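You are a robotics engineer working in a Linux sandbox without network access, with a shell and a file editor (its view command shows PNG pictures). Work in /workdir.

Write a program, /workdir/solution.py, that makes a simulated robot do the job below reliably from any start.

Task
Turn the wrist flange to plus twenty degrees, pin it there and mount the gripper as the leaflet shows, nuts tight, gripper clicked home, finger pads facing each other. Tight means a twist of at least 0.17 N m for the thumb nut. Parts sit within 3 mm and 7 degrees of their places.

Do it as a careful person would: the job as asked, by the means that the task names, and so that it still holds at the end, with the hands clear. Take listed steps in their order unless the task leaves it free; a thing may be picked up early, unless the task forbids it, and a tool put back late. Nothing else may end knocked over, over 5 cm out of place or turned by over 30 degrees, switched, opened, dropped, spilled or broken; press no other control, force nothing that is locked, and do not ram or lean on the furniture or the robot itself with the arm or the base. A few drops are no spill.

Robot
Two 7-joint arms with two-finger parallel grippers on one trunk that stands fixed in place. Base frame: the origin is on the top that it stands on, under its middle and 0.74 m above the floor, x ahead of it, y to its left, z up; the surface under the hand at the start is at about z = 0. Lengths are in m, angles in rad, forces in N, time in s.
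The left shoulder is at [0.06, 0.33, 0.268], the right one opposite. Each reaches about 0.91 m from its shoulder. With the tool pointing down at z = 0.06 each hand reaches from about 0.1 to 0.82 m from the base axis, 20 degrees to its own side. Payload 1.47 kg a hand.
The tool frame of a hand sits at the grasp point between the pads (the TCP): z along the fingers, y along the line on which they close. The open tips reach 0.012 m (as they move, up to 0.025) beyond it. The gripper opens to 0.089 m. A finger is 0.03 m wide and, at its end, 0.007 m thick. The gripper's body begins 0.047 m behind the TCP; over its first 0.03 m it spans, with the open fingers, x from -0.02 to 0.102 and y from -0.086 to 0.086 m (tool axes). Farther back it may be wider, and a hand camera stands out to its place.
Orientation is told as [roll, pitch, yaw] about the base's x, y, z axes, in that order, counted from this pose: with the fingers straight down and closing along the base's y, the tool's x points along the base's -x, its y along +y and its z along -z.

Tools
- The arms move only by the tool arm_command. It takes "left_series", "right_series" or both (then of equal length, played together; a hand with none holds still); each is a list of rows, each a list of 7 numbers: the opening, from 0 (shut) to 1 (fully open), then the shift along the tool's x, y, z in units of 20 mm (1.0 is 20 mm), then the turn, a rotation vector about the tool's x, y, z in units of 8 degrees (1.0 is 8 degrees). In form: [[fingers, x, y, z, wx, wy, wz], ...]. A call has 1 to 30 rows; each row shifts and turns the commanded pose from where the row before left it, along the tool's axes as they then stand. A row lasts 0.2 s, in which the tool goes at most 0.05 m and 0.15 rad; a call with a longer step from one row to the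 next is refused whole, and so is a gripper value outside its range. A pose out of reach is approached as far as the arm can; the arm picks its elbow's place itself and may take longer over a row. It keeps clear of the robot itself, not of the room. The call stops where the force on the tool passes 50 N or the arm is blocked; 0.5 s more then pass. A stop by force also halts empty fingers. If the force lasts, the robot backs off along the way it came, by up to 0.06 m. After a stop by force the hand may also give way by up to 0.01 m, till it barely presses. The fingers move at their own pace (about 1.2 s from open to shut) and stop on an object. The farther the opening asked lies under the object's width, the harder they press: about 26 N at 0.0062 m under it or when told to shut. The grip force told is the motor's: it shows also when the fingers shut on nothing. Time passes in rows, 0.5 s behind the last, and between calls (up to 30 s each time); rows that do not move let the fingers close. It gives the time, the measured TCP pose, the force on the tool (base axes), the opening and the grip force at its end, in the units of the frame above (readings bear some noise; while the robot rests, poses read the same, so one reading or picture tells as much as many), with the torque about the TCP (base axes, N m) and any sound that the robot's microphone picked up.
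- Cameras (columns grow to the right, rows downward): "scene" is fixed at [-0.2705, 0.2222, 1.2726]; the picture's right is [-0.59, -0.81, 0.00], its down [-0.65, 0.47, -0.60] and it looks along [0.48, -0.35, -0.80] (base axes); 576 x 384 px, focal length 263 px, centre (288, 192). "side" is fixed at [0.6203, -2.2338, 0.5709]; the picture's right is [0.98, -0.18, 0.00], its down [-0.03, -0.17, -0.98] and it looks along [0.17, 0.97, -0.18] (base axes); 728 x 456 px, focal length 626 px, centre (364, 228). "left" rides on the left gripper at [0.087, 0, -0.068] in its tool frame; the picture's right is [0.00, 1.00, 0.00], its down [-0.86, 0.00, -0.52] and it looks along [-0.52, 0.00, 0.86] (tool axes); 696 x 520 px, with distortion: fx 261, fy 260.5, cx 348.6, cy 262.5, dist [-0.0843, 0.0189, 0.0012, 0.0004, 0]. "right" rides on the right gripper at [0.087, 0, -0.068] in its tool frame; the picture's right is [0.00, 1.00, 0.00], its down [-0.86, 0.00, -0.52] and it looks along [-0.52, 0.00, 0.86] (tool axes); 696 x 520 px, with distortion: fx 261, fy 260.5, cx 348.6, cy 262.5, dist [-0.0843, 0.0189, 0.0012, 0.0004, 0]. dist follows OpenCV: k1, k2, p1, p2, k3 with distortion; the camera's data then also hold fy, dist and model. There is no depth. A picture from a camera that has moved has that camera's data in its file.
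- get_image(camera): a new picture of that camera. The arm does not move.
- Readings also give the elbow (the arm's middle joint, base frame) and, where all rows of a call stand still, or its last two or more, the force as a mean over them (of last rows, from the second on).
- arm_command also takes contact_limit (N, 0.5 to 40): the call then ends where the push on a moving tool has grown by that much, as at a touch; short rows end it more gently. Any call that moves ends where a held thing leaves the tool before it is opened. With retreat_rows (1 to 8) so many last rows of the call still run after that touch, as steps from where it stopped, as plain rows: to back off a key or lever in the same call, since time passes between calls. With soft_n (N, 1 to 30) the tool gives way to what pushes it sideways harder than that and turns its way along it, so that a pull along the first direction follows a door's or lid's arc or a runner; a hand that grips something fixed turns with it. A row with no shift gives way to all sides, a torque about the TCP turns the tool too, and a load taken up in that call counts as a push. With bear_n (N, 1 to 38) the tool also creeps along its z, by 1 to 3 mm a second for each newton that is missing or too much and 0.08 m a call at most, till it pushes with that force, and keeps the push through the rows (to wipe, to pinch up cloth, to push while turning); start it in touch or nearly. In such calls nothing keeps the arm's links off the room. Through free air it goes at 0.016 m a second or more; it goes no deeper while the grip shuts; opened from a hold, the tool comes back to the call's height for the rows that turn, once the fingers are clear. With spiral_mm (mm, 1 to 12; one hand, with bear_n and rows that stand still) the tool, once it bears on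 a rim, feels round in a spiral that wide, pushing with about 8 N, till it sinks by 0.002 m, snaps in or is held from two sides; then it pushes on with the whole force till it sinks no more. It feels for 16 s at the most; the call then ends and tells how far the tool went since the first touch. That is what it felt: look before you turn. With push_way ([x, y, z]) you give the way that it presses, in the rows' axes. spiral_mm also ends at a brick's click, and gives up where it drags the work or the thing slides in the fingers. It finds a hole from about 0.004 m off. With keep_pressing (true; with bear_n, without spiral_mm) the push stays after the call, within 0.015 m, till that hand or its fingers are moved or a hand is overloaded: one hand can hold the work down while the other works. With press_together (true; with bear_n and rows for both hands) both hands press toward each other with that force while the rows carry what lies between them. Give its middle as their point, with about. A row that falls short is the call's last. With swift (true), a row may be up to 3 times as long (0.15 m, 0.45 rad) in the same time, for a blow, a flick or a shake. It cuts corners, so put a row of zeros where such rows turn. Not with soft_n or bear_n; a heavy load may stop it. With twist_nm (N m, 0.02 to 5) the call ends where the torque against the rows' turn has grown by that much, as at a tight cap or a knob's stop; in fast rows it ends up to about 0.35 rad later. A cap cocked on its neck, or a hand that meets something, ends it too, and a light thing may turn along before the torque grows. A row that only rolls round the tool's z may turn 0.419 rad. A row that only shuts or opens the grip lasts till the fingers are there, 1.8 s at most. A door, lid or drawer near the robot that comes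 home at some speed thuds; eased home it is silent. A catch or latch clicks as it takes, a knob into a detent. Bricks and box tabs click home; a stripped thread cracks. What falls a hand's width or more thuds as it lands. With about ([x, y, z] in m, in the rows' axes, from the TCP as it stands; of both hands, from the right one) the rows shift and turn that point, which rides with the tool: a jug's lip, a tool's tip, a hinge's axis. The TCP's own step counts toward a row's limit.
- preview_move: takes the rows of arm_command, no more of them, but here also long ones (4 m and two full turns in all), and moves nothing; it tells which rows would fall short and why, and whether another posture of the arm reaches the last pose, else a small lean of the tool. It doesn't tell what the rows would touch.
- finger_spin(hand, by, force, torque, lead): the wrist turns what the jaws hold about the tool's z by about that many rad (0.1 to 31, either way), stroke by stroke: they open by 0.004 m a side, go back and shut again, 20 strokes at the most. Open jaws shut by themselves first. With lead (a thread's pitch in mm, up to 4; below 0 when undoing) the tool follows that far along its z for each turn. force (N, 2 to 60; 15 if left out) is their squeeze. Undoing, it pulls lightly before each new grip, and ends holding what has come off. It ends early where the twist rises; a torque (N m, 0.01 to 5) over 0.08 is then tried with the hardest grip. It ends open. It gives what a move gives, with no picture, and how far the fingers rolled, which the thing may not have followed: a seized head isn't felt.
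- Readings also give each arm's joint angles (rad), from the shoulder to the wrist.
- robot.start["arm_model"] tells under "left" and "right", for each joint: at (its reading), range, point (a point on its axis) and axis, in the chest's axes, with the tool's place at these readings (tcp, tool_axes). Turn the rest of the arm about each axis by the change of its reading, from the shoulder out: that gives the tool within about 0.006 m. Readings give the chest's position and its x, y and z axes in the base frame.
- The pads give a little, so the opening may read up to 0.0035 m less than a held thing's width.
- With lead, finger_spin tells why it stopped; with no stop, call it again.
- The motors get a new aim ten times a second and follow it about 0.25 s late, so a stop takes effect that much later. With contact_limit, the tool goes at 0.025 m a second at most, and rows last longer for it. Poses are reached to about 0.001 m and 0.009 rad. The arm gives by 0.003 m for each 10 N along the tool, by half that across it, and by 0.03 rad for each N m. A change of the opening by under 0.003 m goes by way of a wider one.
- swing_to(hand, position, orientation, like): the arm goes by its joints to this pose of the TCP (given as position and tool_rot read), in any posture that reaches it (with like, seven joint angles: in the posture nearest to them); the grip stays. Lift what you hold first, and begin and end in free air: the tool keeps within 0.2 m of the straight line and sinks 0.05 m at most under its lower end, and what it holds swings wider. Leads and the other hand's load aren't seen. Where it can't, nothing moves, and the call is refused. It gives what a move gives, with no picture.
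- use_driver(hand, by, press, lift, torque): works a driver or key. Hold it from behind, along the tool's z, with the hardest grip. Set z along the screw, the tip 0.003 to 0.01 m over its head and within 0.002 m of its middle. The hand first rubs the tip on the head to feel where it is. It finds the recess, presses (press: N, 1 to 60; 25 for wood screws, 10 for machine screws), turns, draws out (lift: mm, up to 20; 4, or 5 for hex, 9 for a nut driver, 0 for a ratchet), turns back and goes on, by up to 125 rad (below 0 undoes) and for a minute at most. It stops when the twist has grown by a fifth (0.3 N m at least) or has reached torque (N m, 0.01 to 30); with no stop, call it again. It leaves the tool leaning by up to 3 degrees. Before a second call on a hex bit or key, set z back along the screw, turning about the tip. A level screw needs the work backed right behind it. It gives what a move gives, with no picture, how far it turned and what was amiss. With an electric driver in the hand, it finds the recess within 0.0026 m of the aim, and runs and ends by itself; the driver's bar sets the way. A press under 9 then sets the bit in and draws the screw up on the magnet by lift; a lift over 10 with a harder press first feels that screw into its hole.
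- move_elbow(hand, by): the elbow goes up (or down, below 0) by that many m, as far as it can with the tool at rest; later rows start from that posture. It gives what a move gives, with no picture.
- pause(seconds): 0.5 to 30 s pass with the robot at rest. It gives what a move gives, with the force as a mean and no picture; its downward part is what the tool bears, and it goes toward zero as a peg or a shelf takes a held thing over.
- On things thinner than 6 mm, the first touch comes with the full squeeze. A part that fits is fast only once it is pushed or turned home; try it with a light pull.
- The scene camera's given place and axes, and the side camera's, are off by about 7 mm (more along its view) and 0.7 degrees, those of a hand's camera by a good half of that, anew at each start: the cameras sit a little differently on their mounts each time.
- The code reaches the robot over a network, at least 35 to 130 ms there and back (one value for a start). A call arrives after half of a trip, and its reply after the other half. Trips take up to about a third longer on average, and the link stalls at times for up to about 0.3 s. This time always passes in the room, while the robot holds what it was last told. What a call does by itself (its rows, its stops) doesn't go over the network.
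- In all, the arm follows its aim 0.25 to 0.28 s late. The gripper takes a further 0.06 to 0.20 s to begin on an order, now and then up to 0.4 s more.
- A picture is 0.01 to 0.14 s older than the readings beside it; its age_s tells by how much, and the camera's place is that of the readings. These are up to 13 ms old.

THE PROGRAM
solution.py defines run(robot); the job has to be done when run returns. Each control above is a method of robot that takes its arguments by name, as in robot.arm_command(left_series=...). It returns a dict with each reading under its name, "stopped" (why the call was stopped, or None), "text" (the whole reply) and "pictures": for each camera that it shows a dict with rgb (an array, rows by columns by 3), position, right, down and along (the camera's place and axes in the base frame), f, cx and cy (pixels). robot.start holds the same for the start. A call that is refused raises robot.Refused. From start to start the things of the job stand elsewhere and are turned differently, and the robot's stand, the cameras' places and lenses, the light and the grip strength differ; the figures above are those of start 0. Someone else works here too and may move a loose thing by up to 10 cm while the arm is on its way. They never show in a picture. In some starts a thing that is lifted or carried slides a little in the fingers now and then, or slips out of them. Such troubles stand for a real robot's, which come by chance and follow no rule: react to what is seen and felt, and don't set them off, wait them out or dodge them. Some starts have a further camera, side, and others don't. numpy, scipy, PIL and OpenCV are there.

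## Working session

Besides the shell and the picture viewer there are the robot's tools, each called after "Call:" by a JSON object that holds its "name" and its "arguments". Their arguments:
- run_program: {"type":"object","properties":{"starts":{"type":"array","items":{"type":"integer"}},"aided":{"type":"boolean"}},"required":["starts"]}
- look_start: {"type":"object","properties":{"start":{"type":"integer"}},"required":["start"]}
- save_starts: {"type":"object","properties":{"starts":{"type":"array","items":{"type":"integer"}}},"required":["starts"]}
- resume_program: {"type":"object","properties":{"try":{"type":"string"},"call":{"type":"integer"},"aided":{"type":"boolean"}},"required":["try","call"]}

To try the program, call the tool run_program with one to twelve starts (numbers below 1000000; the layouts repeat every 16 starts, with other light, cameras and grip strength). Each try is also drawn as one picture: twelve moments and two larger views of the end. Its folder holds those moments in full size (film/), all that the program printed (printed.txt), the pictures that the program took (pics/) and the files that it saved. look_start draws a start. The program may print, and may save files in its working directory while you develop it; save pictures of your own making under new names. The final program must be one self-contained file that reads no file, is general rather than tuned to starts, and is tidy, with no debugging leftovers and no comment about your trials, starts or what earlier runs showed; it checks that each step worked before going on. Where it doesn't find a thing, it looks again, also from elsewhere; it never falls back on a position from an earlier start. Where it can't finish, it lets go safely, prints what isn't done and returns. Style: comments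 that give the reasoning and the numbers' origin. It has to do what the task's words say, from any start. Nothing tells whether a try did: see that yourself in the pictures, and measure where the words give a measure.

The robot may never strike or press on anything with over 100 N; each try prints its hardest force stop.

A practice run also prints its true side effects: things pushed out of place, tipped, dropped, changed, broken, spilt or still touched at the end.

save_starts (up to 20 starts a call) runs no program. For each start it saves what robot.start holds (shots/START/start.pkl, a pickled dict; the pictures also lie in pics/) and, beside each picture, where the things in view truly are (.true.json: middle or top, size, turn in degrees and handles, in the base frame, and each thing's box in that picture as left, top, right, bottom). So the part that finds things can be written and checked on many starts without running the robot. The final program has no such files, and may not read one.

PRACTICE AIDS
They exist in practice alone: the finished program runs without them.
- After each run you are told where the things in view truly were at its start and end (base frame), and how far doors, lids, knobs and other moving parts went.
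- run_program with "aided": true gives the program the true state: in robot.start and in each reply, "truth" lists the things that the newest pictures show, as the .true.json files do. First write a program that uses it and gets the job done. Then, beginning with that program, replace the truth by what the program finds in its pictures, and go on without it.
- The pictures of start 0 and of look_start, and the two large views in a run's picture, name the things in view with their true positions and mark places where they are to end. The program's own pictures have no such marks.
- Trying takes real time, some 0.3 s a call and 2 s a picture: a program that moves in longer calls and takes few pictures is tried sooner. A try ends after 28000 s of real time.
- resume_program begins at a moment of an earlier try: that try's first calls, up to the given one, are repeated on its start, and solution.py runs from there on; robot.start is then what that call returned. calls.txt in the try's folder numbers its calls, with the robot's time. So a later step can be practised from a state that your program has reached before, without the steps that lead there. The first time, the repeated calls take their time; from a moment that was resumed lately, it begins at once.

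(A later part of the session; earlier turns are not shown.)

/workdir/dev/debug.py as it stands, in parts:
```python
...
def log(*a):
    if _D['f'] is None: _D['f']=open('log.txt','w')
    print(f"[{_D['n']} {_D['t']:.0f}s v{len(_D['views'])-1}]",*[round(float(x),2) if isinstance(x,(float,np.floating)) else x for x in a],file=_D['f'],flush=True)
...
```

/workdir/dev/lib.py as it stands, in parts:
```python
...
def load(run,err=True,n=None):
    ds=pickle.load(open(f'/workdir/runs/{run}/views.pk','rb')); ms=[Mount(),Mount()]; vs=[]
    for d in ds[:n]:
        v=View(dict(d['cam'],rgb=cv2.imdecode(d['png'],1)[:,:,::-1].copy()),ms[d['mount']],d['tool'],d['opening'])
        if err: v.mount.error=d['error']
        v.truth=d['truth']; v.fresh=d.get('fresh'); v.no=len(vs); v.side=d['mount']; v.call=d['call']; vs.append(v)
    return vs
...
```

```bash
cd /workdir; cat src/80_job.py src/90_run.py dev/resume.py dev/probe.py dev/debug.py dev/drop1.py
```

```text
# --------------------------------------------------------------------------------------------
# The job
# --------------------------------------------------------------------------------------------

SEATED = 2.5 * MM           # a part that shows less than this above its seat is home (3 mm are allowed)
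TIGHT = 0.25                # N m, safely over the 0.17 N m asked for
TRIES = 14


class Job:
    def __init__(self, robot):
        self.robot, self.bench = robot, Bench(robot)
        self.planner = Planner(self.bench)

    # ---- The flange ----

    def turn_flange(self):
        """Pinch the orange tab and lead it round, until the pictures show the angle asked for."""
        bench, room = self.bench, Room(self.bench.blockers())

        def on_tab(arm, angle, yaw):
            tool = tool_pose((-62 * MM, 0, 99 * MM + finger_tip(18 * MM)), yaw)     # 4 mm over the dial
            return bench.stand_for[arm] @ pose(yaw=angle) @ tool

        arm, yaw = min(itertools.product(bench.arms, (0, math.pi)),
                       key=lambda way: room.strain(way[0], raised(on_tab(way[0], TARGET_ANGLE / 2, way[1]), 0.03), 0.03))
        bench.use(arm).fingers = 32 * MM / FULL_OPENING
        arm.travel(raised(on_tab(arm, bench.angle, yaw), 0.05))
        self.read_angle(arm, [arm.look()])
        arm.approach(raised(on_tab(arm, bench.angle, yaw), 0.015))
        arm.move([on_tab(arm, bench.angle, yaw)], contact_limit=8)
        arm.set_opening(14 * MM)        # 4 mm under the tab's width: a moderate squeeze
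        arm.move([on_tab(arm, a, yaw) for a in np.linspace(bench.angle, TARGET_ANGLE, 11)[1:-1]], contact_limit=15)
        arm.approach(on_tab(arm, TARGET_ANGLE, yaw))
        arm.set_opening(32 * MM)
        arm.move([raised(arm.aim, 0.06)])
        arm.set_opening(FULL_OPENING)
        bench.angle = TARGET_ANGLE
        self.read_angle(arm, [arm.look()])
        if abs(bench.angle - TARGET_ANGLE) > 1.2 * DEG:     # the pin's play in its two holes
            raise Setback(f"the flange stands at {bench.angle / DEG:.1f} degrees")

    def read_angle(self, arm, views):
        bench = self.bench
        parts = [(t.kind.shape, t.pose) for t in bench.things]
        x, support = fit(lambda x: [(v, FLANGE, bench.flange(arm) @ pose(x[1], x[2], 0, x[0]), parts) for v in views],
                         [3 * DEG, 0.3 * MM, 0.3 * MM])
        bench.angle += x[0]
        log("angle", bench.angle / DEG, x[1:] / MM, support, "true", truth_angle())

    # ---- Picking up and putting down ----

    @staticmethod
    def headroom(plan, T):
        """How far the hand has to rise to be clear of the part at that pose."""
        top = apply(T, plan.thing.kind.shape.corners)[:, 2].max()
        return top - lowest(T @ plan.grip.tool, hand_boxes(plan.grip.opening)[:1])

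    def pick(self, plan):
        """Look at the part twice on the way down, since someone may move it, and lift it."""
        bench, arm, thing, grip = self.bench, plan.arm, plan.thing, plan.grip
        arm.travel(self.planner.way_in(plan)[0])
        views = [arm.look()]
        nearby = [t for t in bench.loose() if norm((t.pose - thing.pose)[:2, 3]) < 0.16]
        if not all([bench.confirm(t, views, DOUBTFUL) for t in nearby]):
            raise Setback(f"things have moved round the {thing.kind.name}")
        headroom = self.headroom(plan, thing.pose)
        arm.move([raised(plan.pick, LIFT), raised(plan.pick, headroom + 0.02)], stride=0.015)
        views.append(arm.look())
        if not bench.confirm(thing, views[1:], DOUBTFUL) or not bench.confirm(thing, views, LIKELY):
            raise Setback(f"the {thing.kind.name} has moved")
        arm.approach(raised(plan.pick, headroom + 5 * MM))
        arm.follow([plan.pick], contact_limit=6)
        if arm.tool[2, 3] > plan.pick[2, 3] + 3 * MM:
            raise Setback(f"the hand did not get down to the {thing.kind.name}")
        arm.approach(plan.pick)
        arm.set_opening(0)
        log("gripped", arm.opening / MM, grip.width / MM, arm.force, (arm.tool - plan.pick)[:3, 3] / MM, arm.joints)
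        if not self.holds(plan) or arm.opening > grip.opening - 2 * FINGER_GAP + 3 * MM:
            bench.dismiss(thing)
            raise Setback(f"the fingers did not close on the {thing.kind.name}")
        # The pads centre the part between them; along them it stays where the arm met it.
        grip.tool = grip.tool @ motion((inverse(plan.pick) @ arm.tool)[:3, 3] * (1, 0, 1))
        log("in hand", peek(arm), off(thing.kind, arm.tool @ inverse(grip.tool)))
        if arm.push(-0.015, 15, 5 * MM):
            raise Setback(f"the {thing.kind.name} is stuck where it is")
        arm.load = plan

    def carry(self, plan):
        plan.arm.move(self.planner.way_out(plan), stride=0.025)

    @staticmethod
    def holds(plan):
        return plan.arm.opening > plan.grip.width - 4.5 * MM        # the pads give by 3.5 mm

    def release(self, plan):
        arm, thing = plan.arm, plan.thing
        arm.relax()
        thing.pose = arm.tool @ inverse(plan.grip.tool)
        arm.set_opening(plan.grip.opening)
        arm.load = None
        arm.move([raised(arm.aim, self.headroom(plan, thing.pose) + 0.02)], stride=0.01)

    def set_down(self, plan):
        """Stand the held part on the table, and see how it came to rest."""
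        plan.arm.approach(raised(plan.place, 0.02))
        plan.arm.push(0.03, 3)
        self.release(plan)
        plan.thing.pose = plan.end
        self.bench.examine(plan.thing)

    # ---- Mounting ----

    def clicked(self):
        """Whether the gripper's catch has snapped in, and not popped out since."""
        return [sound for sound in self.bench.heard if sound in ("snap", "pop")][-1:] == ["snap"]

    def press_till_click(self, arm):
        """Press down, harder each time, unless the gripper's catch holds already. True if it does."""
        for force in (12, 20, 30):
            if not self.clicked():
                arm.push(15 * MM, force, 1 * MM)
                arm.relax()
        return self.clicked()

    def lower_in(self, plan):
        """Press the held part into its seat, feeling for the holes if it stands on their rims."""
        arm, kind = plan.arm, plan.thing.kind

        def gap():
            log("  gap", kind.name, (arm.tool - plan.place)[:3, 3] / MM, arm.force, self.bench.heard[-2:], "true", off(kind, plan.end), "held", off(kind, arm.tool @ inverse(plan.grip.tool)))
            return arm.tool[2, 3] - plan.place[2, 3] - kind.thread

        # A finger is not pressed beyond its seat: a push on one jaw can lever the gripper's catch open.
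        beyond = -0.3 * MM if kind is FINGER else 6 * MM
        arm.push(gap() + beyond, 6)
        if gap() < -5.5 * MM:
            raise Setback(f"the {kind.name} met nothing at its seat")
        if 0.8 * MM < gap() < kind.entry - 3 * MM and kind is not NUT:      # in, but binding
            arm.push(gap() + beyond, 12)
        if gap() > 1.5 * MM and not arm.feel_in(12) and gap() > 1.5 * MM:
            return False
        if kind is not GRIPPER:
            return True
        arm.relax()
        self.press_till_click(arm)
        withstands_pull = arm.push(-4 * MM, 5, 0.4 * MM)
        log("pull", withstands_pull, gap())
        self.press_till_click(arm)
        return withstands_pull

    def insert(self, plan):
        arm, kind = plan.arm, plan.thing.kind
        log("in hand", peek(arm), off(kind, arm.tool @ inverse(plan.grip.tool)), arm.joints)
        along_pads = unit(np.cross(plan.place[:3, 1], (0, 0, 1)))       # the only way the part can have slid aside
        for aside in (0, 4 * MM, -4 * MM):
            for height in (14 * MM, 6 * MM):
                arm.approach(motion(aside * along_pads) @ raised(plan.place, kind.entry + height))
            if self.holds(plan) and self.lower_in(plan) and self.holds(plan):
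                self.release(plan)
                plan.thing.pose = plan.end
                return
            if not self.holds(plan):
                raise Setback(f"the {kind.name} slipped out of the fingers")
            arm.move([aloft(arm.aim, plan.place[2, 3] + kind.entry + 0.025)], stride=0.005)
        raise Setback(f"the {kind.name} did not go in")

    def spin_nut(self, plan, way):
        """Spin a nut down (way 1) or off its thread (way -1), with the hand upright over it and two
        turns a call. True if it got tight."""
        arm = plan.arm

        def tips_at(height):
            return apply(plan.end, (0, 0, height + finger_tip(24 * MM)))

        arm.fingers = 34 * MM / FULL_OPENING
        self.stand_hand_up(arm, arm.over(tips_at(0.045), 0))
        arm.approach(arm.over(tips_at(0.032), 0))
        for _ in range(6):
            # Tips at 14 mm stay over the plate's pins while they follow the thread, 1 mm a turn.
            arm.approach(tool_pose(tips_at(14 * MM), yaw_of(arm.aim @ DOWN)))
            arm.call(self.robot.finger_spin, hand=arm.side, by=way * 4 * math.pi, lead=way * 1.0,
                     torque=TIGHT if way > 0 else 2 * TIGHT)
            arm.aim = arm.tool
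            log("spin", (arm.tool[:3, 3] - tips_at(0)) / MM, arm.posture(arm.tool)[2], arm.opening / MM, "true", off(NUT, plan.end))
            if arm.state["stopped"]:
                break
        tight = "rose to the torque" in arm.state["text"]
        arm.set_opening(34 * MM)
        arm.move([raised(arm.aim, 0.03)], stride=0.01)
        arm.unwind()
        return tight

    @staticmethod
    def stand_hand_up(arm, target):
        """Go to an upright pose over the work; a leaning hand first rises to where it can swing."""
        high = target[2, 3] + 0.1 * norm(arm.aim[:2, 2])
        start = aloft(arm.aim, high)
        arm.move([start, *arm.arc(start, aloft(target, high)), target], stride=0.015)

    def inspect(self, arm, thing):
        """Measure, in two pictures from different sides, how far above its place a part sits."""
        bench, shape = self.bench, thing.kind.shape
        top = max(apply(T, s.corners)[:, 2].max() for s, T in bench.blockers() if s not in (TRUNK, EASEL))
        above, twist = (*thing.pose[:2, 3], top + 0.045), np.clip(arm.posture(arm.aim)[2], -2.4, 2.4)
        arm.fingers = 1.0
        self.stand_hand_up(arm, arm.over(above, twist))
        views = [arm.look()]
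        arm.move(arm.arc(arm.aim, arm.over(above, twist - math.copysign(2.0, twist))))
        views.append(arm.look())
        self.read_angle(arm, views)
        blockers = bench.blockers(thing)
        x, _ = fit(lambda x: [(view, shape, pose(*x[:3]) @ thing.pose @ pose(yaw=x[3]), blockers) for view in views],
                   [1 * MM, 1 * MM, 5 * MM, thing.kind.yaw_spread(thing.pose) / 4], (9, 6, 4, 3, 2, 1.5, 1.5))
        T = pose(*x[:3]) @ thing.pose @ pose(yaw=x[3])
        score = likeness(shape, T, views, blockers) or 0
        log("inspect", thing.kind.name, x[:3] / MM, x[3] / DEG, score, "true", off(thing.kind, thing.pose))
        if score < LIKELY:
            bench.things.remove(thing)
            raise Setback(f"the {thing.kind.name} does not show where it was put")
        return x[2]

    def mount(self, kind):
        """Bring one part of the kind to its seat, and check that it sits there."""
        if self.bench.missing():
            self.bench.look_again()
        plan = self.planner.choose(kind)
        self.planner.tried.append((plan.arm, plan.pick))
        self.pick(plan)
        self.carry(plan)
        if plan.seat is None:
            self.set_down(plan)
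            raise Setback(f"the {kind.name} had to be set down for another grip")
        self.insert(plan)
        fast = kind is not NUT or self.spin_nut(plan, 1)
        height = self.inspect(plan.arm, plan.thing)
        if height > SEATED or not fast:
            if kind is NUT:
                self.spin_nut(plan, -1)
            plan.thing.pose = raised(plan.end, kind.thread or height)
            raise Setback(f"the {kind.name} did not go home")
        plan.thing.seat = plan.seat

    def secure_gripper(self):
        """If the catch has popped open under the work on the fingers, press on both their tops."""
        if self.clicked():
            return
        arm = self.bench.arms[0]
        opening = 17 * MM           # each tip then lies over a finger's top, 12 mm off the middle
        top = apply(SEATS[FINGER][0], FINGER.shape.corners)[:, 2].max()
        over = min((self.bench.flange(arm) @ tool_pose((0, 0, top + finger_tip(opening)), yaw * DEG) for yaw in (90, -90)),
                   key=lambda T: abs(arm.posture(T)[2]))
        arm.fingers = opening / FULL_OPENING
        arm.travel(raised(over, 0.02))
        for height in (10 * MM, 5 * MM):
            arm.approach(raised(over, height))
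        self.press_till_click(arm)
        arm.move([raised(over, 0.02)], stride=0.005)
        if not self.clicked():
            raise Setback("the gripper's catch did not take")

    # ---- The whole ----

    def clear_hand(self):
        """After a setback: put down what the hand still holds, open it and rise."""
        bench, arm = self.bench, self.bench.arms[0]
        plan = arm.load
        if plan:
            arm.call(self.robot.pause, seconds=2)       # fingers that have lost the part shut
            if self.holds(plan):
                arm.straighten()
                room = Room(bench.blockers(plan.thing))
                ends = [end for rest in (UPRIGHT, plan.thing.pose)
                        for _, end in on_table(plan.thing.kind, rest, plan.grip, room.free_spot(arm))]
                plan.end = min(ends, key=lambda T: room.strain(arm, T @ plan.grip.tool, plan.grip.opening) - 3 * T[2, 2])
                arm.travel(plan.above)
                self.set_down(plan)
            else:
                log("LOST", truth(plan.thing.kind))
                bench.things.remove(plan.thing)
                arm.load = None
        if arm.fingers * FULL_OPENING < arm.opening - 2 * MM:
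            arm.set_opening(arm.opening + 2 * FINGER_GAP)
        arm.straighten()

    def withdraw(self):
        self.clear_hand()
        for arm in self.bench.arms:
            arm.park()

    def attempt(self, step, *arguments):
        """Repeat a step till it works, with the hand cleared after each setback. False if it never did."""
        for tried in range(TRIES):
            try:
                if tried:
                    self.clear_hand()
                step(*arguments)
                return True
            except (Setback, self.robot.Refused) as setback:
                log("SETBACK", setback, self.bench.arms[0].joints)
                print(f"Setback: {setback}.")
        return False

    def work(self):
        """Take the steps in the leaflet's order. Returns the names of those that were not done."""
        steps = [("find the stand and the parts", self.bench.get_bearings),
                 ("turn the flange to +20 degrees", self.turn_flange)]
        steps += [(f"fit the {ordinal}{kind.name}", self.mount, kind) for kind, seats in SEATS.items()
                  for ordinal in (("first ", "second ") if len(seats) > 1 else ("",))]
        steps += [("make sure that the gripper is clicked home", self.secure_gripper)]
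        while steps and self.attempt(*steps[0][1:]):
            del steps[0]
        if not self.attempt(self.withdraw):
            steps += [("take the hands clear",)]
        log("DONE", self.clicked(), self.bench.heard, len(steps))
        return [first(step) for step in steps]


def run(robot):
    undone = Job(robot).work()
    print("Not done: " + "; ".join(undone) + "." if undone else "The gripper is mounted.")
def _rebuild(robot,run,mounted):
    j=Job(robot); b=j.bench
    ds=pickle.load(open(f'/workdir/runs/{run}/views.pk','rb'))[:18]
    keep=Arm.follow,Arm.straighten,Arm.look
    def fol(s,path,*a,**k): s.aim=path[-1]; return True
    def look(s):
        d=ds.pop(0); return View(dict(d['cam'],rgb=cv2.imdecode(d['png'],1)[:,:,::-1].copy()),s.mount,d['tool'],d['opening'])
    Arm.follow,Arm.straighten,Arm.look=fol,lambda s:None,look
    b.get_bearings(); Arm.follow,Arm.straighten,Arm.look=keep
    for a in b.arms: a.aim=a.tool
    b.angle=TARGET_ANGLE
    for k in list(SEATS)[:mounted]:
        for t,seat in zip(b.loose(k),SEATS[k]): t.seat=seat; t.pose=b.flange()@seat
    return j
def _run(robot):
    j=_rebuild(robot,'021_start44',2)
    j.attempt(j.mount,PLATE)


# ---- development harness ----
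import pickle, time
cv2.setNumThreads(1)
np.set_printoptions(precision=2,suppress=True,linewidth=200)
_D={'truth':{}, 'views':[], 't':0, 'f':None,'n':0}
def log(*a):
    if _D['f'] is None: _D['f']=open('log.txt','w')
    print(f"[{_D['n']} {_D['t']:.0f}s v{len(_D['views'])-1}]",*[round(float(x),2) if isinstance(x,(float,np.floating)) else x for x in a],file=_D['f'],flush=True)
def truth(kind):
    return [(t['centre'],t['yaw'],t['tilt'],t['foot_top_z'][0]) for t in _D['truth'].get(kind.name,[])]
def truth_angle(): return [t['now'] for t in _D['truth'].get('wrist flange',[])]
def off(kind,T,axes=None):
    ts=_D['truth'].get(kind.name,[])
    if not ts: return None
    c=kind.shape.corners; c=apply(T,(c.min(0)+c.max(0))/2); t=min(ts,key=lambda t:norm(t['centre']-c)); d=t['centre']-c
    if axes is not None: d=d@axes[:3,:3]
    return '%s y%.0f t%s'%(np.round(d/MM,1),wrap(t['yaw']-yaw_of(T)/DEG,360/kind.symmetry) if kind.symmetry else 0,t['tilt'])
def _note(r):
    new={}
    for t in r.get('truth') or []: new.setdefault(t['name'],[]).append(t)
    _D['truth'].update(new); _D['fresh']=new
class _Spy:
    def __init__(s,r): s._r=r; s.start=r.start; s.Refused=r.Refused; _note(r.start)
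    def __getattr__(s,n):
        def f(**k):
            _D['n']+=1
            r=getattr(s._r,n)(**k); _note(r); _D['t']=r.get('time',_D['t'])
            if n not in('get_image','preview_move'):
                ex=[l for l in r['text'].split('\n') if not l.startswith(('left_','right_','chest','head pan','time','stops so','left joints allow','right joints allow')) and 'changed by as much' not in l]
                if ex: log('   >',n,' | '.join(ex)[:500])
            return r
        return f
_vi=View.__init__
def _vinit(s,picture,mount,tool,opening):
    _vi(s,picture,mount,tool,opening); s.no=len(_D['views'])
    _D['views'].append(dict(cam={k:v for k,v in picture.items() if k!='rgb'},png=cv2.imencode('.png',picture['rgb'][:,:,::-1])[1],mount=mount,tool=tool,opening=opening,truth=dict(_D['truth']),fresh=_D['fresh'],call=_D['n']))
View.__init__=_vinit
_run=run
def run(robot):
    t0=time.time();c0=time.process_time()
    try: _run(_Spy(robot))
    finally:
        ms=[]
        for v in _D['views']:
            if v['mount'] not in ms: ms.append(v['mount'])
            v['error']=v['mount'].error; v['mount']=ms.index(v['mount'])
        pickle.dump(_D['views'],open('views.pk','wb')); log('real',time.time()-t0,'cpu',time.process_time()-c0)
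def peek(arm):
    if _D['truth']: arm.look()
    return ''
_carry=Job.carry; _init=Job.__init__
def _jinit(s,robot):
    _init(s,robot)
    s.rng=np.random.default_rng(_SEED+int(abs(robot.start['left_position'][1]*1e4+robot.start['pictures']['left']['f']*100)))
    ks=[PIN,DOWEL,PLATE,NUT,NUT,GRIPPER,FINGER,FINGER]
    s.drops=[ks[i] for i in s.rng.choice(8,3,replace=False)]
    log('DROPS',[k.name for k in s.drops])
def _jcarry(s,plan):
    if plan.thing.kind not in s.drops or plan.seat is None or plan.thing.pose[2,2]<.99: return _carry(s,plan)
    s.drops.remove(plan.thing.kind)
    arm=plan.arm; ps=steps([arm.aim,*s.planner.way_out(plan)],0.025,0.14); n=s.rng.integers(3,len(ps)-1)
    arm.move(ps[1:n]); arm.fingers=(plan.grip.width+5*MM)/FULL_OPENING
    log('DROP',plan.thing.kind.name,n,len(ps),ps[n][:3,3])
    arm.follow((ps[n:]+[ps[-1]]*3)[:3]); arm.fingers=0; arm.follow([arm.aim])
    raise Setback('induced')
Job.__init__=_jinit; Job.carry=_jcarry; _SEED=1
```

Call:
{"name": "resume_program", "arguments": {"try": "021_start44", "call": 100}}

```text
start 44: the program ran to its end; ended at 337 s after 64 calls; force stops 0; side effects: none; picture: runs/022_start44/film.png
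truly, at the start (base frame, m): index pin middle [0.142, 0.04, 0.024], turned 70.0 degrees; dowel middle [0.286, 0.131, 0.033], turned -63.0 degrees; adapter plate middle [0.171, 0.3, 0.011], turned -87.0 degrees; gripper finger middle [0.236, -0.155, 0.024], turned 107.0 degrees; gripper finger middle [0.17, -0.297, 0.024], turned -129.0 degrees; thumb nut middle [0.227, -0.357, 0.01], turned 108.0 degrees; thumb nut middle [0.306, -0.26, 0.01], turned -68.0 degrees; air gripper middle [0.419, -0.133, 0.03], turned 101.0 degrees; wrist flange middle [0.277, 0.01, 0.102], turned to -0.0 degrees (shut -45.0, open 45.0); pin block middle [0.277, 0.149, 0.015], turned -63.0 degrees; leaflet middle [0.576, 0.097, 0.133], turned -93.0 degrees
truly, at the end (base frame, m): index pin middle [0.227, -0.009, 0.109], turned -16.0 degrees; dowel middle [0.293, 0.015, 0.11], turned -72.0 degrees; adapter plate middle [0.28, 0.01, 0.12], turned -70.0 degrees; gripper finger middle [0.236, -0.155, 0.024], turned 107.0 degrees; gripper finger middle [0.17, -0.297, 0.024], turned -129.0 degrees; thumb nut middle [0.227, -0.357, 0.01], turned 108.0 degrees; thumb nut middle [0.306, -0.26, 0.01], turned -68.0 degrees; air gripper middle [0.419, -0.133, 0.03], turned 101.0 degrees; wrist flange middle [0.277, 0.009, 0.102], turned to 20.3 degrees (shut -45.0, open 45.0); pin block middle [0.277, 0.149, 0.015], turned -63.0 degrees; leaflet middle [0.576, 0.097, 0.133], turned -93.0 degrees
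truly, parts that move: wrist flange turns from -45 (shut) to 45 (open) degrees: -0 at the start, -0 to 20.3 on the way, 20.3 at the end
Setback: the hand did not get down to the adapter plate.
Setback: the adapter plate had to be set down for another grip.
```

```bash
cd /workdir; cut -c1-260 runs/022_start44/log.txt | grep -v '^\S* \S* \S* *candidate' | tail -50
```

```text
[0 0s v8] calib left [-1.48 -1.32  0.32] [-0.13 -0.31 -0.29] [279.83  10.4 ] 0.02 0.01 0.83
[0 0s v17] calib right [2.2  6.95 6.38] [-0.07  0.1   0.32] [279.91   9.88] 0.12 -0.0 0.82
[0 0s v17] found adapter plate [170.82 300.48   0.  ] true None
[0 0s v17] found air gripper [ 419.38 -133.79    0.  ] true None
[0 0s v17] found pin block [276.98 149.37   0.  ] true None
[0 0s v17] found index pin [141.41  40.21   0.  ] true None
[0 0s v17] found thumb nut [ 305.86 -261.77    0.  ] true None
[0 0s v17] found thumb nut [ 226.84 -357.62    0.  ] true None
[0 0s v17] found gripper finger [ 237.35 -155.33    0.  ] true None
[0 0s v17] found gripper finger [ 168.29 -296.2     0.  ] true None
[0 0s v17] found dowel [285.74 131.13  22.  ] true None
[0 0s v17] plan adapter plate 60 left 9.28 twist 0.17 0.47 lean 22.5 22.5 open 38.6 2.73 False
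[2 219s v17] preview every row is in reach
[4 223s v18] confirm adapter plate [ 0.09 -0.04] -0.2 0.94 true None
[6 225s v19] confirm adapter plate [-0.51 -0.21] 0.14 0.87 true None
[6 225s v19] confirm adapter plate [0.2  0.15] -0.07 0.9 true None
[8 228s v19] SETBACK the hand did not get down to the adapter plate [ 0.04 -0.62  0.14  3.14  0.18  1.01  0.06]
[9 228s v19]    > arm_command left hand out of reach, approached as far as the arm can: row 1 (row 1: the arm would meet the robot's body; short by 0.034 m and 0.0 rad)
[10 229s v19]    > arm_command left hand out of reach, approached as far as the arm can: row 1 (row 1: the arm would meet the robot's body; short by 0.003 m and 0.0 rad)
[11 230s v19]    > arm_command left hand out of reach, approached as far as the arm can: row 1 (row 1: the arm would meet the robot's body; short by 0.036 m and 0.0 rad)
[14 238s v19] plan adapter plate 1 right 11.21 twist 0.3 1.38 lean 45.0 45.0 open 60.0 0.95 True
[15 238s v19] preview right hand would fall short: row 6, 7, 8, 9, 10, 11, 12 (row 6: the arm would meet the other arm; short by 0.021 m and 0.035 rad; another posture of the arm rea
[15 238s v19] plan adapter plate 60 left 9.37 twist -0.58 1.73 lean 22.5 22.5 open 60.0 2.55 False
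[16 238s v19] preview every row is in reach
[18 247s v20] confirm adapter plate [ 0.37 -0.25] 0.14 0.93 true None
[20 250s v21] confirm adapter plate [-0.31  1.  ] -0.1 0.88 true None
[20 250s v21] confirm adapter plate [ 0.15 -0.51] 0.01 0.88 true None
[24 255s v21] gripped 47.8 48.0 [0.5 1.  0.9] [ 0.52 -0.39  0.29] [ 1.1  -0.55 -0.35  3.16 -0.56  0.91 -0.26]
[24 255s v21] in hand  None
[26 263s v21]    > arm_command the left upper arm leant on something, up to 13 N
[33 277s v21] preview every row is in reach
[37 285s v22] preview every row is in reach
[40 291s v23] preview every row is in reach
[42 297s v24] examine adapter plate [0.87, 0.54, 0.5, 0.2, 0.2] [358.02 305.65   0.  ] [0. 0. 1.] true None
[42 297s v24] SETBACK the adapter plate had to be set down for another grip [ 0.19 -0.26 -0.11  2.84 -0.05  0.56  1.95]
[43 304s v24] plan adapter plate 12 left 3.82 twist 2.15 -0.25 lean 0.08 0.08 open 60.0 0.29 True
[44 304s v24] preview every row is in reach
[46 306s v25] confirm adapter plate [ 0.04 -0.13] -0.02 0.83 true None
[48 308s v26] confirm adapter plate [0.06 0.23] 0.01 0.89 true None
[48 308s v26] confirm adapter plate [-0.06 -0.1 ] -0.04 0.86 true None
[52 314s v26] gripped 48.3 48.0 [ 0.7 -0.5  0.5] [ 0.43 -0.15 -0.12] [ 0.14 -0.08 -0.07  2.86 -0.02  0.36  2.17]
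[52 314s v26] in hand  None
[55 322s v26] in hand  None [ 1.01 -0.23 -0.04  2.4  -0.01  0.96 -0.24]
[57 324s v26]   gap adapter plate [-0.72 -0.32 29.6 ] [-0.2  0.  -1.8] [] true None held None
[58 330s v26]   gap adapter plate [-0.02 -0.32 -0.1 ] [0.1 0.2 0.3] [] true None held None
[58 330s v26]   gap adapter plate [-0.02 -0.32 -0.1 ] [0.1 0.2 0.3] [] true None held None
[58 330s v26]   gap adapter plate [-0.02 -0.32 -0.1 ] [0.1 0.2 0.3] [] true None held None
[64 337s v28] angle 20.14 [-0.08 -0.1 ] 0.85 true []
[64 337s v28] inspect adapter plate [-0.53  0.55  0.49] 0.25 0.9 true None
[64 337s v28] real 288.67 cpu 33.92
```

```bash
cd /workdir; cat /tmp/t.py | head -60; cat /tmp/ed.py; cat /tmp/sum.sh; nproc
```

```text
exec(open('/workdir/dev/lib.py').read())
class R:
    Refused=Exception
    start=pickle.load(open('/workdir/shots/0/start.pkl','rb'))
def layout(s):
    tr={}
    for f in glob.glob(f'/workdir/shots/{s}/pics/*.true.json'):
        d=json.load(open(f))
        for t in (d if isinstance(d,list) else d.get('things',d)):
            l=tr.setdefault(t['name'],[])
            if not any(u['centre']==t['centre'] for u in l): l.append(t)
    class V: truth=tr
    b=Bench(R); b.stand,b.easel,th=true_scene(V); b.things=[Thing(k,T) for k,T in th]; b.angle=TARGET_ANGLE
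    return b
def desc(c,p,n):
    a=p.arm; room=Room(b.blockers(p.thing))
    return f"{p.thing.kind.name[-6:]} n{n} {a.side[0]} c{c:.1f} g{p.grip.cost:.1f} lean {math.acos(-p.pick[2,2]*.999999)/DEG:.0f},{math.acos(-p.place[2,2]*.999999)/DEG:.0f} tw {a.posture(p.pick)[2]:.1f},{a.posture(p.place)[2]:.1f} room {clearance(p.pick,p.grip.opening,room.points)/MM:.0f},{clearance(p.place,p.grip.opening,room.points)/MM:.0f} op{p.grip.opening/MM:.0f} {'seat' if p.seat is not None else 'TABLE%.1f h%.1f'%(p.end[2,2],Thing(p.thing.kind,p.end).level/MM)}"
def opts(b,P,things):
    for i,(tol,goals) in enumerate(((False,[P.seats]),(True,[P.seats,P.stands,P.topples]),(True,[P.layovers]))):
        o=sorted([x for t in things for g,room in [(list(grips(t,tol)),Room(b.blockers(t)))] for a in b.arms for x in P.options(t,a,room,g,goals,MM if tol else 4*MM)],key=first)
        if o: break
    return i,o
if __name__=='__main__' and sys.argv[1]!='lib':
  for s in map(int,sys.argv[1:]):
    b=layout(s); P=Planner(b); T0=time.time()
    for kind,seats in SEATS.items():
        for _ in seats:
            if not b.loose(kind): continue
            t0=time.time(); tol,o=opts(b,P,b.loose(kind))
            if o and (o[0][0]>(9 if kind is DOWEL else 5) or tol): print(s,tol,desc(*o[0],len(o)),'%.0fs'%(time.time()-t0),flush=True)
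            if not o: print(s,kind.name,'NONE'); continue
            p=o[0][1]; seat=p.seat if p.seat is not None else [q for q in seats if not any(t.seat is q for t in b.things)][0]; p.thing.seat=seat; p.thing.pose=b.flange()@seat
    print(s,'%.0fs'%(time.time()-T0))
def sub(f,a,b):
    f='/workdir/src/'+[n for n in __import__('os').listdir('/workdir/src') if f in n][0]
    s=open(f).read(); assert s.count(a)==1,(f,a,s.count(a)); open(f,'w').write(s.replace(a,b))
def cut(f,a,z,b):
    f='/workdir/src/'+[n for n in __import__('os').listdir('/workdir/src') if f in n][0]
    s=open(f).read(); assert s.count(a)==1,(f,a,s.count(a)); i=s.index(a); j=s.index(z,i+1) if z else len(s); open(f,'w').write(s[:i]+b+s[j:])
#!/bin/bash
for d in /workdir/runs/$1_start*; do echo "== $(basename $d)"; grep -E 'SETBACK [^t]|SETBACK the [^lr]|SETBACK thi|examine|pull False|DONE|DROP |left the tool|out of reach|leant|blocked|passed its' $d/log.txt | sed 's/; the commanded pose is now the measured one//; s/approached as far as the arm can//; s/ true None//' | cut -c1-${2:-170}; grep -v '^Setback\|^The gripper is' $d/printed.txt | cut -c1-100| head -8; done
2
```

```bash
cd /workdir; grep -H leant runs/0{17,18,20,21,22}_*/log.txt | cut -c1-220; sed -n '120,132p' runs/022_start44/calls.txt | cut -c1-200; python3 -c "
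import pickle
s=pickle.load(open('shots/12/start.pkl','rb'))
m=s['arm_model']['left']
print(m.keys() if isinstance(m,dict) else type(m))
print(m)
"
```

```text
runs/020_start0/log.txt:[150 305s v42]    > arm_command the left wrist leant on something, up to 66 N | hardest press of base, trunk or arm so far: 66 N | stopped in row 10 (left hand): the arm was blocked (hand on somet
runs/022_start44/log.txt:[26 263s v21]    > arm_command the left upper arm leant on something, up to 13 N
120 249.7 s get_image
121 251.1 s arm_command
122 252.5 s arm_command
123 253.3 s arm_command
124 255.2 s arm_command
125 256.4 s arm_command
126 263.1 s arm_command
127 267.2 s arm_command
128 268.6 s arm_command
129 272.4 s arm_command
130 273.6 s arm_command
131 275.0 s arm_command
132 276.8 s arm_command
dict_keys(['at', 'range', 'point', 'axis', 'slides', 'tcp', 'tool_axes'])
{'at': [0.858, -0.29356, -0.19844, 2.09841, -0.05899, 1.33169, -2.45987], 'range': [[-3.05433, 3.05433], [-2.02458, 2.05949], [-3.05433, 3.05433], [-0.05236, 3.15905], [-3.05433, 3.05433], [-1.65806, 3.10669], [-3.05433, 3.05433]], 'point': [[0.06, 0.33, 0.0], [0.06, 0.33, 0.0], [0.0046, 0.3941, 0.2805], [0.0446, 0.3636, 0.2954], [0.3201, 0.1459, 0.2894], [0.3201, 0.1459, 0.2894], [0.3791, 0.098, 0.1924]], 'axis': [[0.0, 0.0, -1.0], [0.7566, 0.6539, 0.0], [0.1892, -0.2189, -0.9572], [0.6183, 0.7838, -0.057], [-0.7543, 0.6123, 0.2369], [0.6303, 0.7764, 0.0003], [-0.0001, -0.0003, 1.0]], 'slides': [False, False, False, False, False, False, False], 'tcp': [0.3791, 0.0981, 0.0426], 'tool_axes': [[-1.0, 0.0003, -0.0001], [0.0003, 1.0, 0.0003], [0.0001, 0.0003, -1.0]]}
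```

View /workdir/runs/022_start44/film.png

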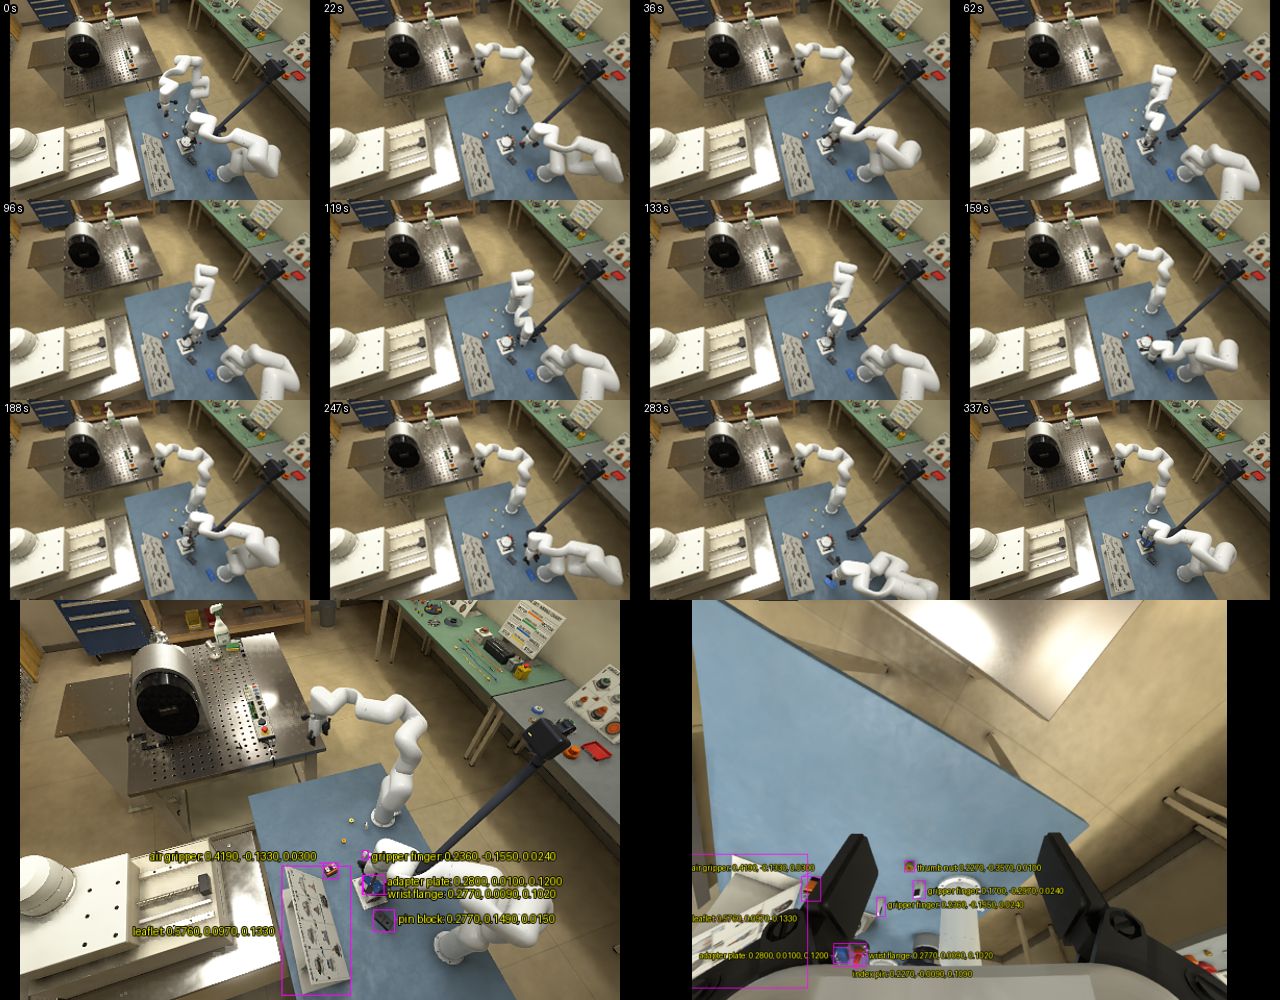

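```bash
cd /workdir; cat /tmp/n2.py; cat dev/lib.py | head -30; time python3 /tmp/n2.py 2>&1 | cut -c1-200 | head -40
```

```text
import sys; sys.argv=['x','lib']
exec(open('/tmp/t.py').read())
b=layout(12); P=Planner(b); t=b.loose(PLATE)[0]
room=Room(b.blockers(t)); g=list(grips(t,True)); tr=cloud(TRUNK)
o=sorted([x for a in b.arms for x in P.options(t,a,room,g,[P.seats,P.stands,P.topples],MM)],key=first)
for c,p in o[:14]: print(desc(c,p,0),'trunk %.0f'%(clearance(p.pick,p.grip.opening,tr)/MM),'cramp %.2f'%norm(apply(p.pick,WRIST)[:2]-SHOULDERS['left']))
import sys,glob,pickle,json,os,time
for f in sorted(glob.glob('/workdir/src/[1-8]*.py')): exec(compile(open(f).read(),f,'exec'))
np.set_printoptions(precision=3,suppress=True,linewidth=160)
def oldview(f,mount,w=.0888):
    d=pickle.load(open(f+'.pkl','rb')); c=dict(d['cam'],rgb=cv2.imread(f+'.png')[:,:,::-1].copy())
    T=np.eye(4);T[:3,3]=d['pose'][0];T[:3,:3]=d['pose'][1]
    return View(c,mount,T,w)
def overlay(v,items,size=400,pad=1.25,blockers=(),label='',gamma=.8):
    px=np.concatenate([edges_in_view(v,s,T,blockers)[1] for s,T in items])
    al=np.concatenate([v.project(apply(T,s.skin[:,:3])) for s,T in items])
    al=np.clip(al,0,v.size)
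    c=(al.min(0)+al.max(0))/2; h=max(20,np.ptp(al,axis=0).max()/2*pad); k=size/2/h
    im=cv2.warpAffine(((v.raw[:,:,::-1]/255.)**gamma*255).astype(np.uint8),np.array([[k,0,size/2-k*c[0]],[0,k,size/2-k*c[1]]]),(size,size),flags=cv2.INTER_CUBIC)
    for p in (px-c)*k+size/2: cv2.circle(im,tuple((p*16).round().astype(int).tolist()),10,(0,255,0),-1,cv2.LINE_AA,4)
    cv2.putText(im,label,(3,12),0,0.4,(0,255,255),1)
    return im
def sheet(ims,cols,f='/workdir/v/a.png'):
    ims=list(ims)
    while len(ims)%cols: ims.append(ims[0]*0)
    cv2.imwrite(f,np.vstack([np.hstack(ims[i:i+cols]) for i in range(0,len(ims),cols)]))
def tune(make,par,views,T,keys=None,rounds=3,blockers=()):
    def score(p):
        s=make(**p);t=0
        for v in views:
            _,px,n,l=edges_in_view(v,s,T,blockers); e=np.maximum(edge_strength(v,px,n,l),0); t+=np.sqrt(e).mean()
        return t/len(views)
    best=score(par)
    for st in (1,.5,.25)[:rounds]:
        for k in keys or par:
            for sg in(1,-1):
 plate n0 l c9.3 g2.7 lean 23,23 tw 0.2,0.5 room 21,50 op39 TABLE1.0 h0.0 trunk 21 cramp 0.21
 plate n0 l c9.3 g2.6 lean 23,23 tw -0.6,1.7 room 24,50 op60 TABLE1.0 h0.0 trunk 24 cramp 0.20
 plate n0 l c9.4 g2.7 lean 30,30 tw -0.5,1.6 room 21,50 op60 TABLE1.0 h0.0 trunk 21 cramp 0.22
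 plate n0 r c9.6 g2.6 lean 23,23 tw 0.3,0.1 room 24,50 op60 TABLE1.0 h0.0 trunk 24 cramp 0.20
 plate n0 l c9.6 g3.2 lean 23,23 tw -0.4,2.0 room 24,50 op70 TABLE1.0 h0.0 trunk 24 cramp 0.21
 plate n0 r c9.6 g2.7 lean 30,30 tw 0.3,1.0 room 21,50 op60 TABLE1.0 h0.0 trunk 21 cramp 0.22
 plate n0 l c9.6 g2.8 lean 30,30 tw 0.2,1.8 room 22,50 op39 TABLE1.0 h0.0 trunk 22 cramp 0.24
 plate n0 l c9.8 g3.2 lean 23,23 tw -0.3,-0.7 room 14,50 op85 TABLE1.0 h0.0 trunk 21 cramp 0.21
 plate n0 l c9.8 g3.5 lean 23,23 tw 0.0,-0.5 room 26,50 op40 TABLE1.0 h0.0 trunk 26 cramp 0.21
 plate n0 l c9.9 g2.8 lean 15,15 tw -0.5,-1.0 room 23,50 op70 TABLE1.0 h0.0 trunk 23 cramp 0.18
 plate n0 l c10.0 g2.6 lean 15,15 tw -0.7,0.5 room 22,50 op60 TABLE1.0 h0.0 trunk 22 cramp 0.18
 plate n0 l c10.0 g2.6 lean 23,23 tw 2.6,-1.4 room 24,50 op60 TABLE1.0 h0.0 trunk 24 cramp 0.20
 plate n0 l c10.0 g2.8 lean 38,38 tw 0.1,1.6 room 23,50 op39 TABLE1.0 h0.0 trunk 23 cramp 0.27
 plate n0 l c10.0 g2.8 lean 38,38 tw -0.5,1.5 room 22,50 op60 TABLE1.0 h0.0 trunk 22 cramp 0.25
real	0m7.939s
user	0m7.260s
sys	0m0.387s
```

```bash
cd /workdir; python3 - <<'E'
import re,glob
for f in sorted(glob.glob('runs/01[78]_*/log.txt')+glob.glob('runs/02[01]_*/log.txt')):
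    last=''
    for l in open(f):
        if ' plan ' in l: last=l
        if ' gripped ' in l:
            j=[float(x) for x in re.findall(r'\[([^\]]*)\]',l)[-1].split()]
            if len(j)==7 and j[3]>3.08: print(f[5:-8],j,last.split('plan')[1].strip()[:90])
E
```

```text
017_start35 [0.83, -0.73, 0.18, 3.14, 0.16, 0.99, -0.04] index pin 60 left 3.74 twist 0.06 -1.37 lean 15.0 15.0 open 28.4 0.77 True
017_start36 [1.02, -0.55, 0.61, 3.09, 0.49, 0.86, -0.14] thumb nut 60 left 4.05 twist 0.19 0.09 lean 15.0 15.0 open 36.5 1.5 True
017_start39 [-0.05, -0.46, -0.42, 3.13, -0.41, 0.47, 0.17] thumb nut 102 right 2.57 twist 0.08 0.81 lean 0.08 0.08 open 36.5 1.0 True
017_start39 [0.55, -0.45, -0.05, 3.14, -0.05, 0.46, -0.28] thumb nut 60 right 2.87 twist 0.31 0.61 lean 0.08 0.08 open 36.5 1.0 True
017_start39 [0.96, -1.29, -1.34, 3.09, -1.07, 1.38, 1.24] air gripper 12 right 2.98 twist -0.49 0.81 lean 15.0 15.0 open 66.0 0.31 True
017_start39 [2.03, -1.64, -1.48, 3.14, -1.48, 1.64, -0.96] gripper finger 14 right 4.17 twist 1.86 2.51 lean 0.08 0.08 open 30.0 0.33 True
017_start41 [1.49, -0.41, -0.4, 3.09, -0.37, 0.46, -0.17] thumb nut 120 left 2.7 twist -0.41 -0.02 lean 0.08 0.08 open 36.5 1.0 True
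017_start43 [-0.02, -0.48, -0.59, 3.09, -0.54, 0.52, 0.77] gripper finger 9 right 1.82 twist -0.52 -0.64 lean 0.08 0.08 open 30.0 0.33 True
017_start47 [0.53, -0.42, 0.19, 3.11, 0.17, 0.45, 0.01] thumb nut 120 right 2.75 twist -0.11 0.6 lean 0.08 0.08 open 36.5 1.0 True
017_start48 [1.78, -1.17, -1.41, 3.16, -1.13, 1.15, 1.58] adapter plate 7 left 5.86 twist 0.89 -0.21 lean 15.0 15.0 open 60.0 0.47 True
018_start13 [-0.15, -0.52, -0.48, 3.15, -0.48, 0.51, 0.39] thumb nut 97 right 2.24 twist -0.11 0.03 lean 0.08 0.08 open 36.5 1.0 True
018_start2 [0.78, -0.44, 0.16, 3.12, 0.15, 0.47, -0.07] gripper finger 26 right 1.43 twist -0.04 -0.77 lean 0.08 0.08 open 30.0 0.33 True
018_start2 [0.05, -0.5, 0.33, 3.13, 0.33, 0.5, 1.16] air gripper 34 right 1.59 twist -1.35 0.82 lean 0.08 0.08 open 66.0 0.24 True
018_start3 [0.47, -0.47, 0.04, 3.13, 0.04, 0.48, 0.35] air gripper 32 right 1.38 twist -0.37 0.82 lean 0.08 0.08 open 66.0 0.24 True
018_start3 [1.26, -0.69, -0.55, 3.16, -0.62, 0.94, -0.14] gripper finger 8 right 3.03 twist 0.52 -0.62 lean 15.0 15.0 open 30.0 0.35 True
018_start3 [1.57, -0.73, -0.72, 3.16, -0.58, 0.96, 0.4] thumb nut 60 right 4.1 twist -0.03 -0.14 lean 15.0 15.0 open 36.5 1.5 True
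018_start3 [0.8, -0.75, 0.29, 3.15, 0.22, 1.0, -0.17] index pin 60 left 3.82 twist -0.01 -0.88 lean 15.0 15.0 open 28.4 0.77 True
018_start4 [1.22, -0.51, 0.37, 3.1, 0.32, 0.81, -0.04] thumb nut 60 left 3.81 twist 0.16 0.1 lean 15.0 15.0 open 36.5 1.5 True
018_start7 [-0.24, -0.45, -0.11, 3.14, -0.12, 0.45, -0.03] thumb nut 100 right 2.16 twist 0.1 0.02 lean 0.08 0.08 open 36.5 1.0 True
018_start7 [0.64, -0.81, -0.84, 3.16, -0.57, 0.94, 0.88] air gripper 12 right 2.83 twist -0.49 0.81 lean 15.0 15.0 open 66.0 0.31 True
018_start7 [1.96, -1.2, -1.28, 3.15, -1.29, 1.2, -1.02] gripper finger 14 right 3.24 twist 1.81 -0.57 lean 0.08 0.08 open 30.0 0.33 True
020_start0 [1.78, -1.21, -1.44, 3.15, -1.16, 1.19, 1.59] adapter plate 7 left 5.87 twist 0.89 -0.21 lean 15.0 15.0 open 60.0 0.47 True
020_start3 [0.74, -0.74, 0.28, 3.15, 0.27, 1.0, -0.06] index pin 60 left 3.78 twist 0.11 -0.87 lean 15.0 15.0 open 28.4 0.77 True
020_start3 [2.13, -1.28, -1.29, 3.1, -1.16, 1.53, 0.43] thumb nut 60 right 5.07 twist 0.34 0.43 lean 15.0 15.0 open 36.5 1.5 True
020_start3 [0.54, -0.47, -0.06, 3.12, -0.05, 0.48, 0.4] air gripper 28 right 1.79 twist -0.37 0.82 lean 0.08 0.08 open 66.0 0.24 True
020_start3 [1.23, -0.7, -0.51, 3.16, -0.58, 0.94, -0.15] gripper finger 8 right 3.16 twist 0.5 -0.63 lean 15.0 15.0 open 30.0 0.35 True
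021_start32 [1.78, -1.16, -1.41, 3.16, -1.13, 1.14, 1.59] adapter plate 7 left 5.84 twist 0.89 -0.21 lean 15.0 15.0 open 60.0 0.47 True
021_start40 [0.94, -0.76, -0.67, 3.16, -0.79, 0.99, -0.27] gripper finger 8 right 3.7 twist 0.75 2.2 lean 15.0 15.0 open 30.0 0.35 True
021_start44 [0.39, -0.54, 0.37, 3.14, 0.07, 0.87, -0.39] adapter plate 21 left 9.97 twist -0.33 -0.69 lean 22.5 22.5 open 84.75 3.35 False
021_start44 [0.27, -0.5, 0.27, 3.13, 0.07, 0.89, -0.25] adapter plate 38 left 9.76 twist -0.19 -0.69 lean 22.5 22.5 open 84.75 3.35 False
021_start44 [0.16, -0.53, 0.18, 3.15, 0.05, 0.9, -0.16] adapter plate 48 left 8.88 twist -0.13 0.47 lean 22.5 22.5 open 84.75 2.35 False
021_start44 [-0.41, -0.48, 0.35, 3.09, 0.45, 1.04, 0.15] gripper finger 5 right 4.43 twist -0.44 -0.5 lean 30.0 30.0 open 30.0 0.3 True
021_start50 [-0.05, -0.52, 0.49, 3.13, 0.49, 0.53, 1.05] air gripper 30 right 2.0 twist -1.37 0.8 lean 0.08 0.08 open 66.0 0.24 True
021_start50 [1.35, -0.5, -0.69, 3.09, -0.63, 0.54, 0.4] gripper finger 25 right 1.99 twist -0.01 -0.78 lean 0.08 0.08 open 30.0 0.33 True
021_start51 [0.63, -0.78, 0.46, 3.13, 0.4, 1.04, -0.18] index pin 60 left 3.72 twist 0.09 -0.88 lean 15.0 15.0 open 28.4 0.77 True
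021_start51 [1.65, -0.74, -0.72, 3.16, -0.63, 0.98, 0.24] thumb nut 60 right 4.94 twist 0.15 0.42 lean 15.0 15.0 open 36.5 1.5 True
021_start51 [0.51, -0.46, -0.02, 3.12, -0.02, 0.48, 0.39] air gripper 28 right 1.77 twist -0.37 0.83 lean 0.08 0.08 open 66.0 0.24 True
021_start51 [1.21, -0.68, -0.47, 3.16, -0.55, 0.92, -0.17] gripper finger 8 right 3.34 twist 0.51 2.22 lean 15.0 15.0 open 30.0 0.35 True
021_start53 [1.4, -0.39, -0.14, 3.1, -0.13, 0.43, -2.05] thumb nut 40 left 3.07 twist -2.13 0.01 lean 0.08 0.08 open 36.5 1.0 True
021_start62 [0.29, -0.44, 0.34, 3.16, 0.35, 0.42, 0.95] adapter plate 15 left 3.89 twist 1.15 -0.09 lean 0.08 0.08 open 60.0 0.29 True
021_start62 [0.17, -0.53, -0.46, 3.16, -0.48, 0.52, -0.07] thumb nut 86 right 2.79 twist 0.36 0.69 lean 0.08 0.08 open 36.5 1.0 True
```

```bash
cd /workdir; cp -r src /tmp/src_022; cat /tmp/replay.py; sed -n 30,60p dev/lib.py; grep -h -o 'stopped in row[^|]*' runs/02[01]_*/log.txt | sed 's/row [0-9]*/row N/; s/[0-9.]\+/#/g' | sort | uniq -c | sort -rn | head -12 | cut -c1-220
```

```text
exec(open('/workdir/dev/lib.py').read())
cv2.setNumThreads(1)
class R:
    Refused=Exception
    start=pickle.load(open('/workdir/shots/0/start.pkl','rb'))
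def fol(s,path,*a,**k): s.aim=path[-1]; return True
Arm.follow=fol; Arm.straighten=lambda s:None
for run in sys.argv[1:]:
    ds=pickle.load(open(f'/workdir/runs/{run}/views.pk','rb'))[:18]; tr=ds[-1]['truth']
    def look(s):
        d=ds.pop(0); return View(dict(d['cam'],rgb=cv2.imdecode(d['png'],1)[:,:,::-1].copy()),s.mount,d['tool'],d['opening'])
    Arm.look=look; LOG.clear(); b=Bench(R); t0=time.time()
    try: b.get_bearings()
    except Setback as e: print(e)
    err=[min(norm((t.pose[:3,3]-u['centre'])[:2]) for u in tr[t.kind.name])/MM for t in b.things] if tr else [0]
    print(run,'missing',[k.name for k in b.missing()],'maxerr %.1f'%max(err),'%.0fs'%(time.time()-t0),[np.round(l[1:],2) for l in LOG if l[0]=='stand'],[round(l[2],2) for l in LOG if l[0]=='  candidate' and l[1]=='wrist flange'],flush=True)
            for sg in(1,-1):
                while True:
                    q=dict(par);q[k]+=sg*st;sc=score(q)
                    if sc<=best: break
                    best,par=sc,q
    print(round(best,3),par); return par
def load(run,err=True,n=None):
    ds=pickle.load(open(f'/workdir/runs/{run}/views.pk','rb')); ms=[Mount(),Mount()]; vs=[]
    for d in ds[:n]:
        v=View(dict(d['cam'],rgb=cv2.imdecode(d['png'],1)[:,:,::-1].copy()),ms[d['mount']],d['tool'],d['opening'])
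        if err: v.mount.error=d['error']
        v.truth=d['truth']; v.fresh=d.get('fresh'); v.no=len(vs); v.side=d['mount']; v.call=d['call']; vs.append(v)
    return vs
SURVEYS=['009_start0','009_start2']+[f'010_start{i}' for i in (1,3,4,6,7,8,9,10,11,12,13)]
def _T(t): return pose(*t['centre'][:2],t['foot_top_z'][0],t['yaw']*DEG)
def true_scene(v):
    tr=v.truth; stand=pose(*tr['wrist flange'][0]['pivot']); easel=_T(tr['leaflet'][0])@pose(y=-.0975,yaw=90*DEG)
    th=[(k,_T(t)@pose(y=-.0012*(k is FINGER))) for k in (PIN,DOWEL,PLATE,NUT,GRIPPER,FINGER,BLOCK) for t in tr.get(k.name,[])]
    return stand,easel,th
def log(*a): LOG.append(a)
LOG=[]
def off(*a): return None
     35 stopped in row N (left hand): it sank and bears again, or is held from two sides; the commanded pose is now the measured one
     23 stopped in row N (right hand): it sank and bears again, or is held from two sides; the commanded pose is now the measured one
      6 stopped in row N (right hand): the held thing left the tool; the commanded pose is now the measured one
      2 stopped in row N (left hand): the held thing left the tool; the commanded pose is now the measured one
      1 stopped in row N (left hand): the arm was blocked (hand on something outside); the commanded pose is now the measured one
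```

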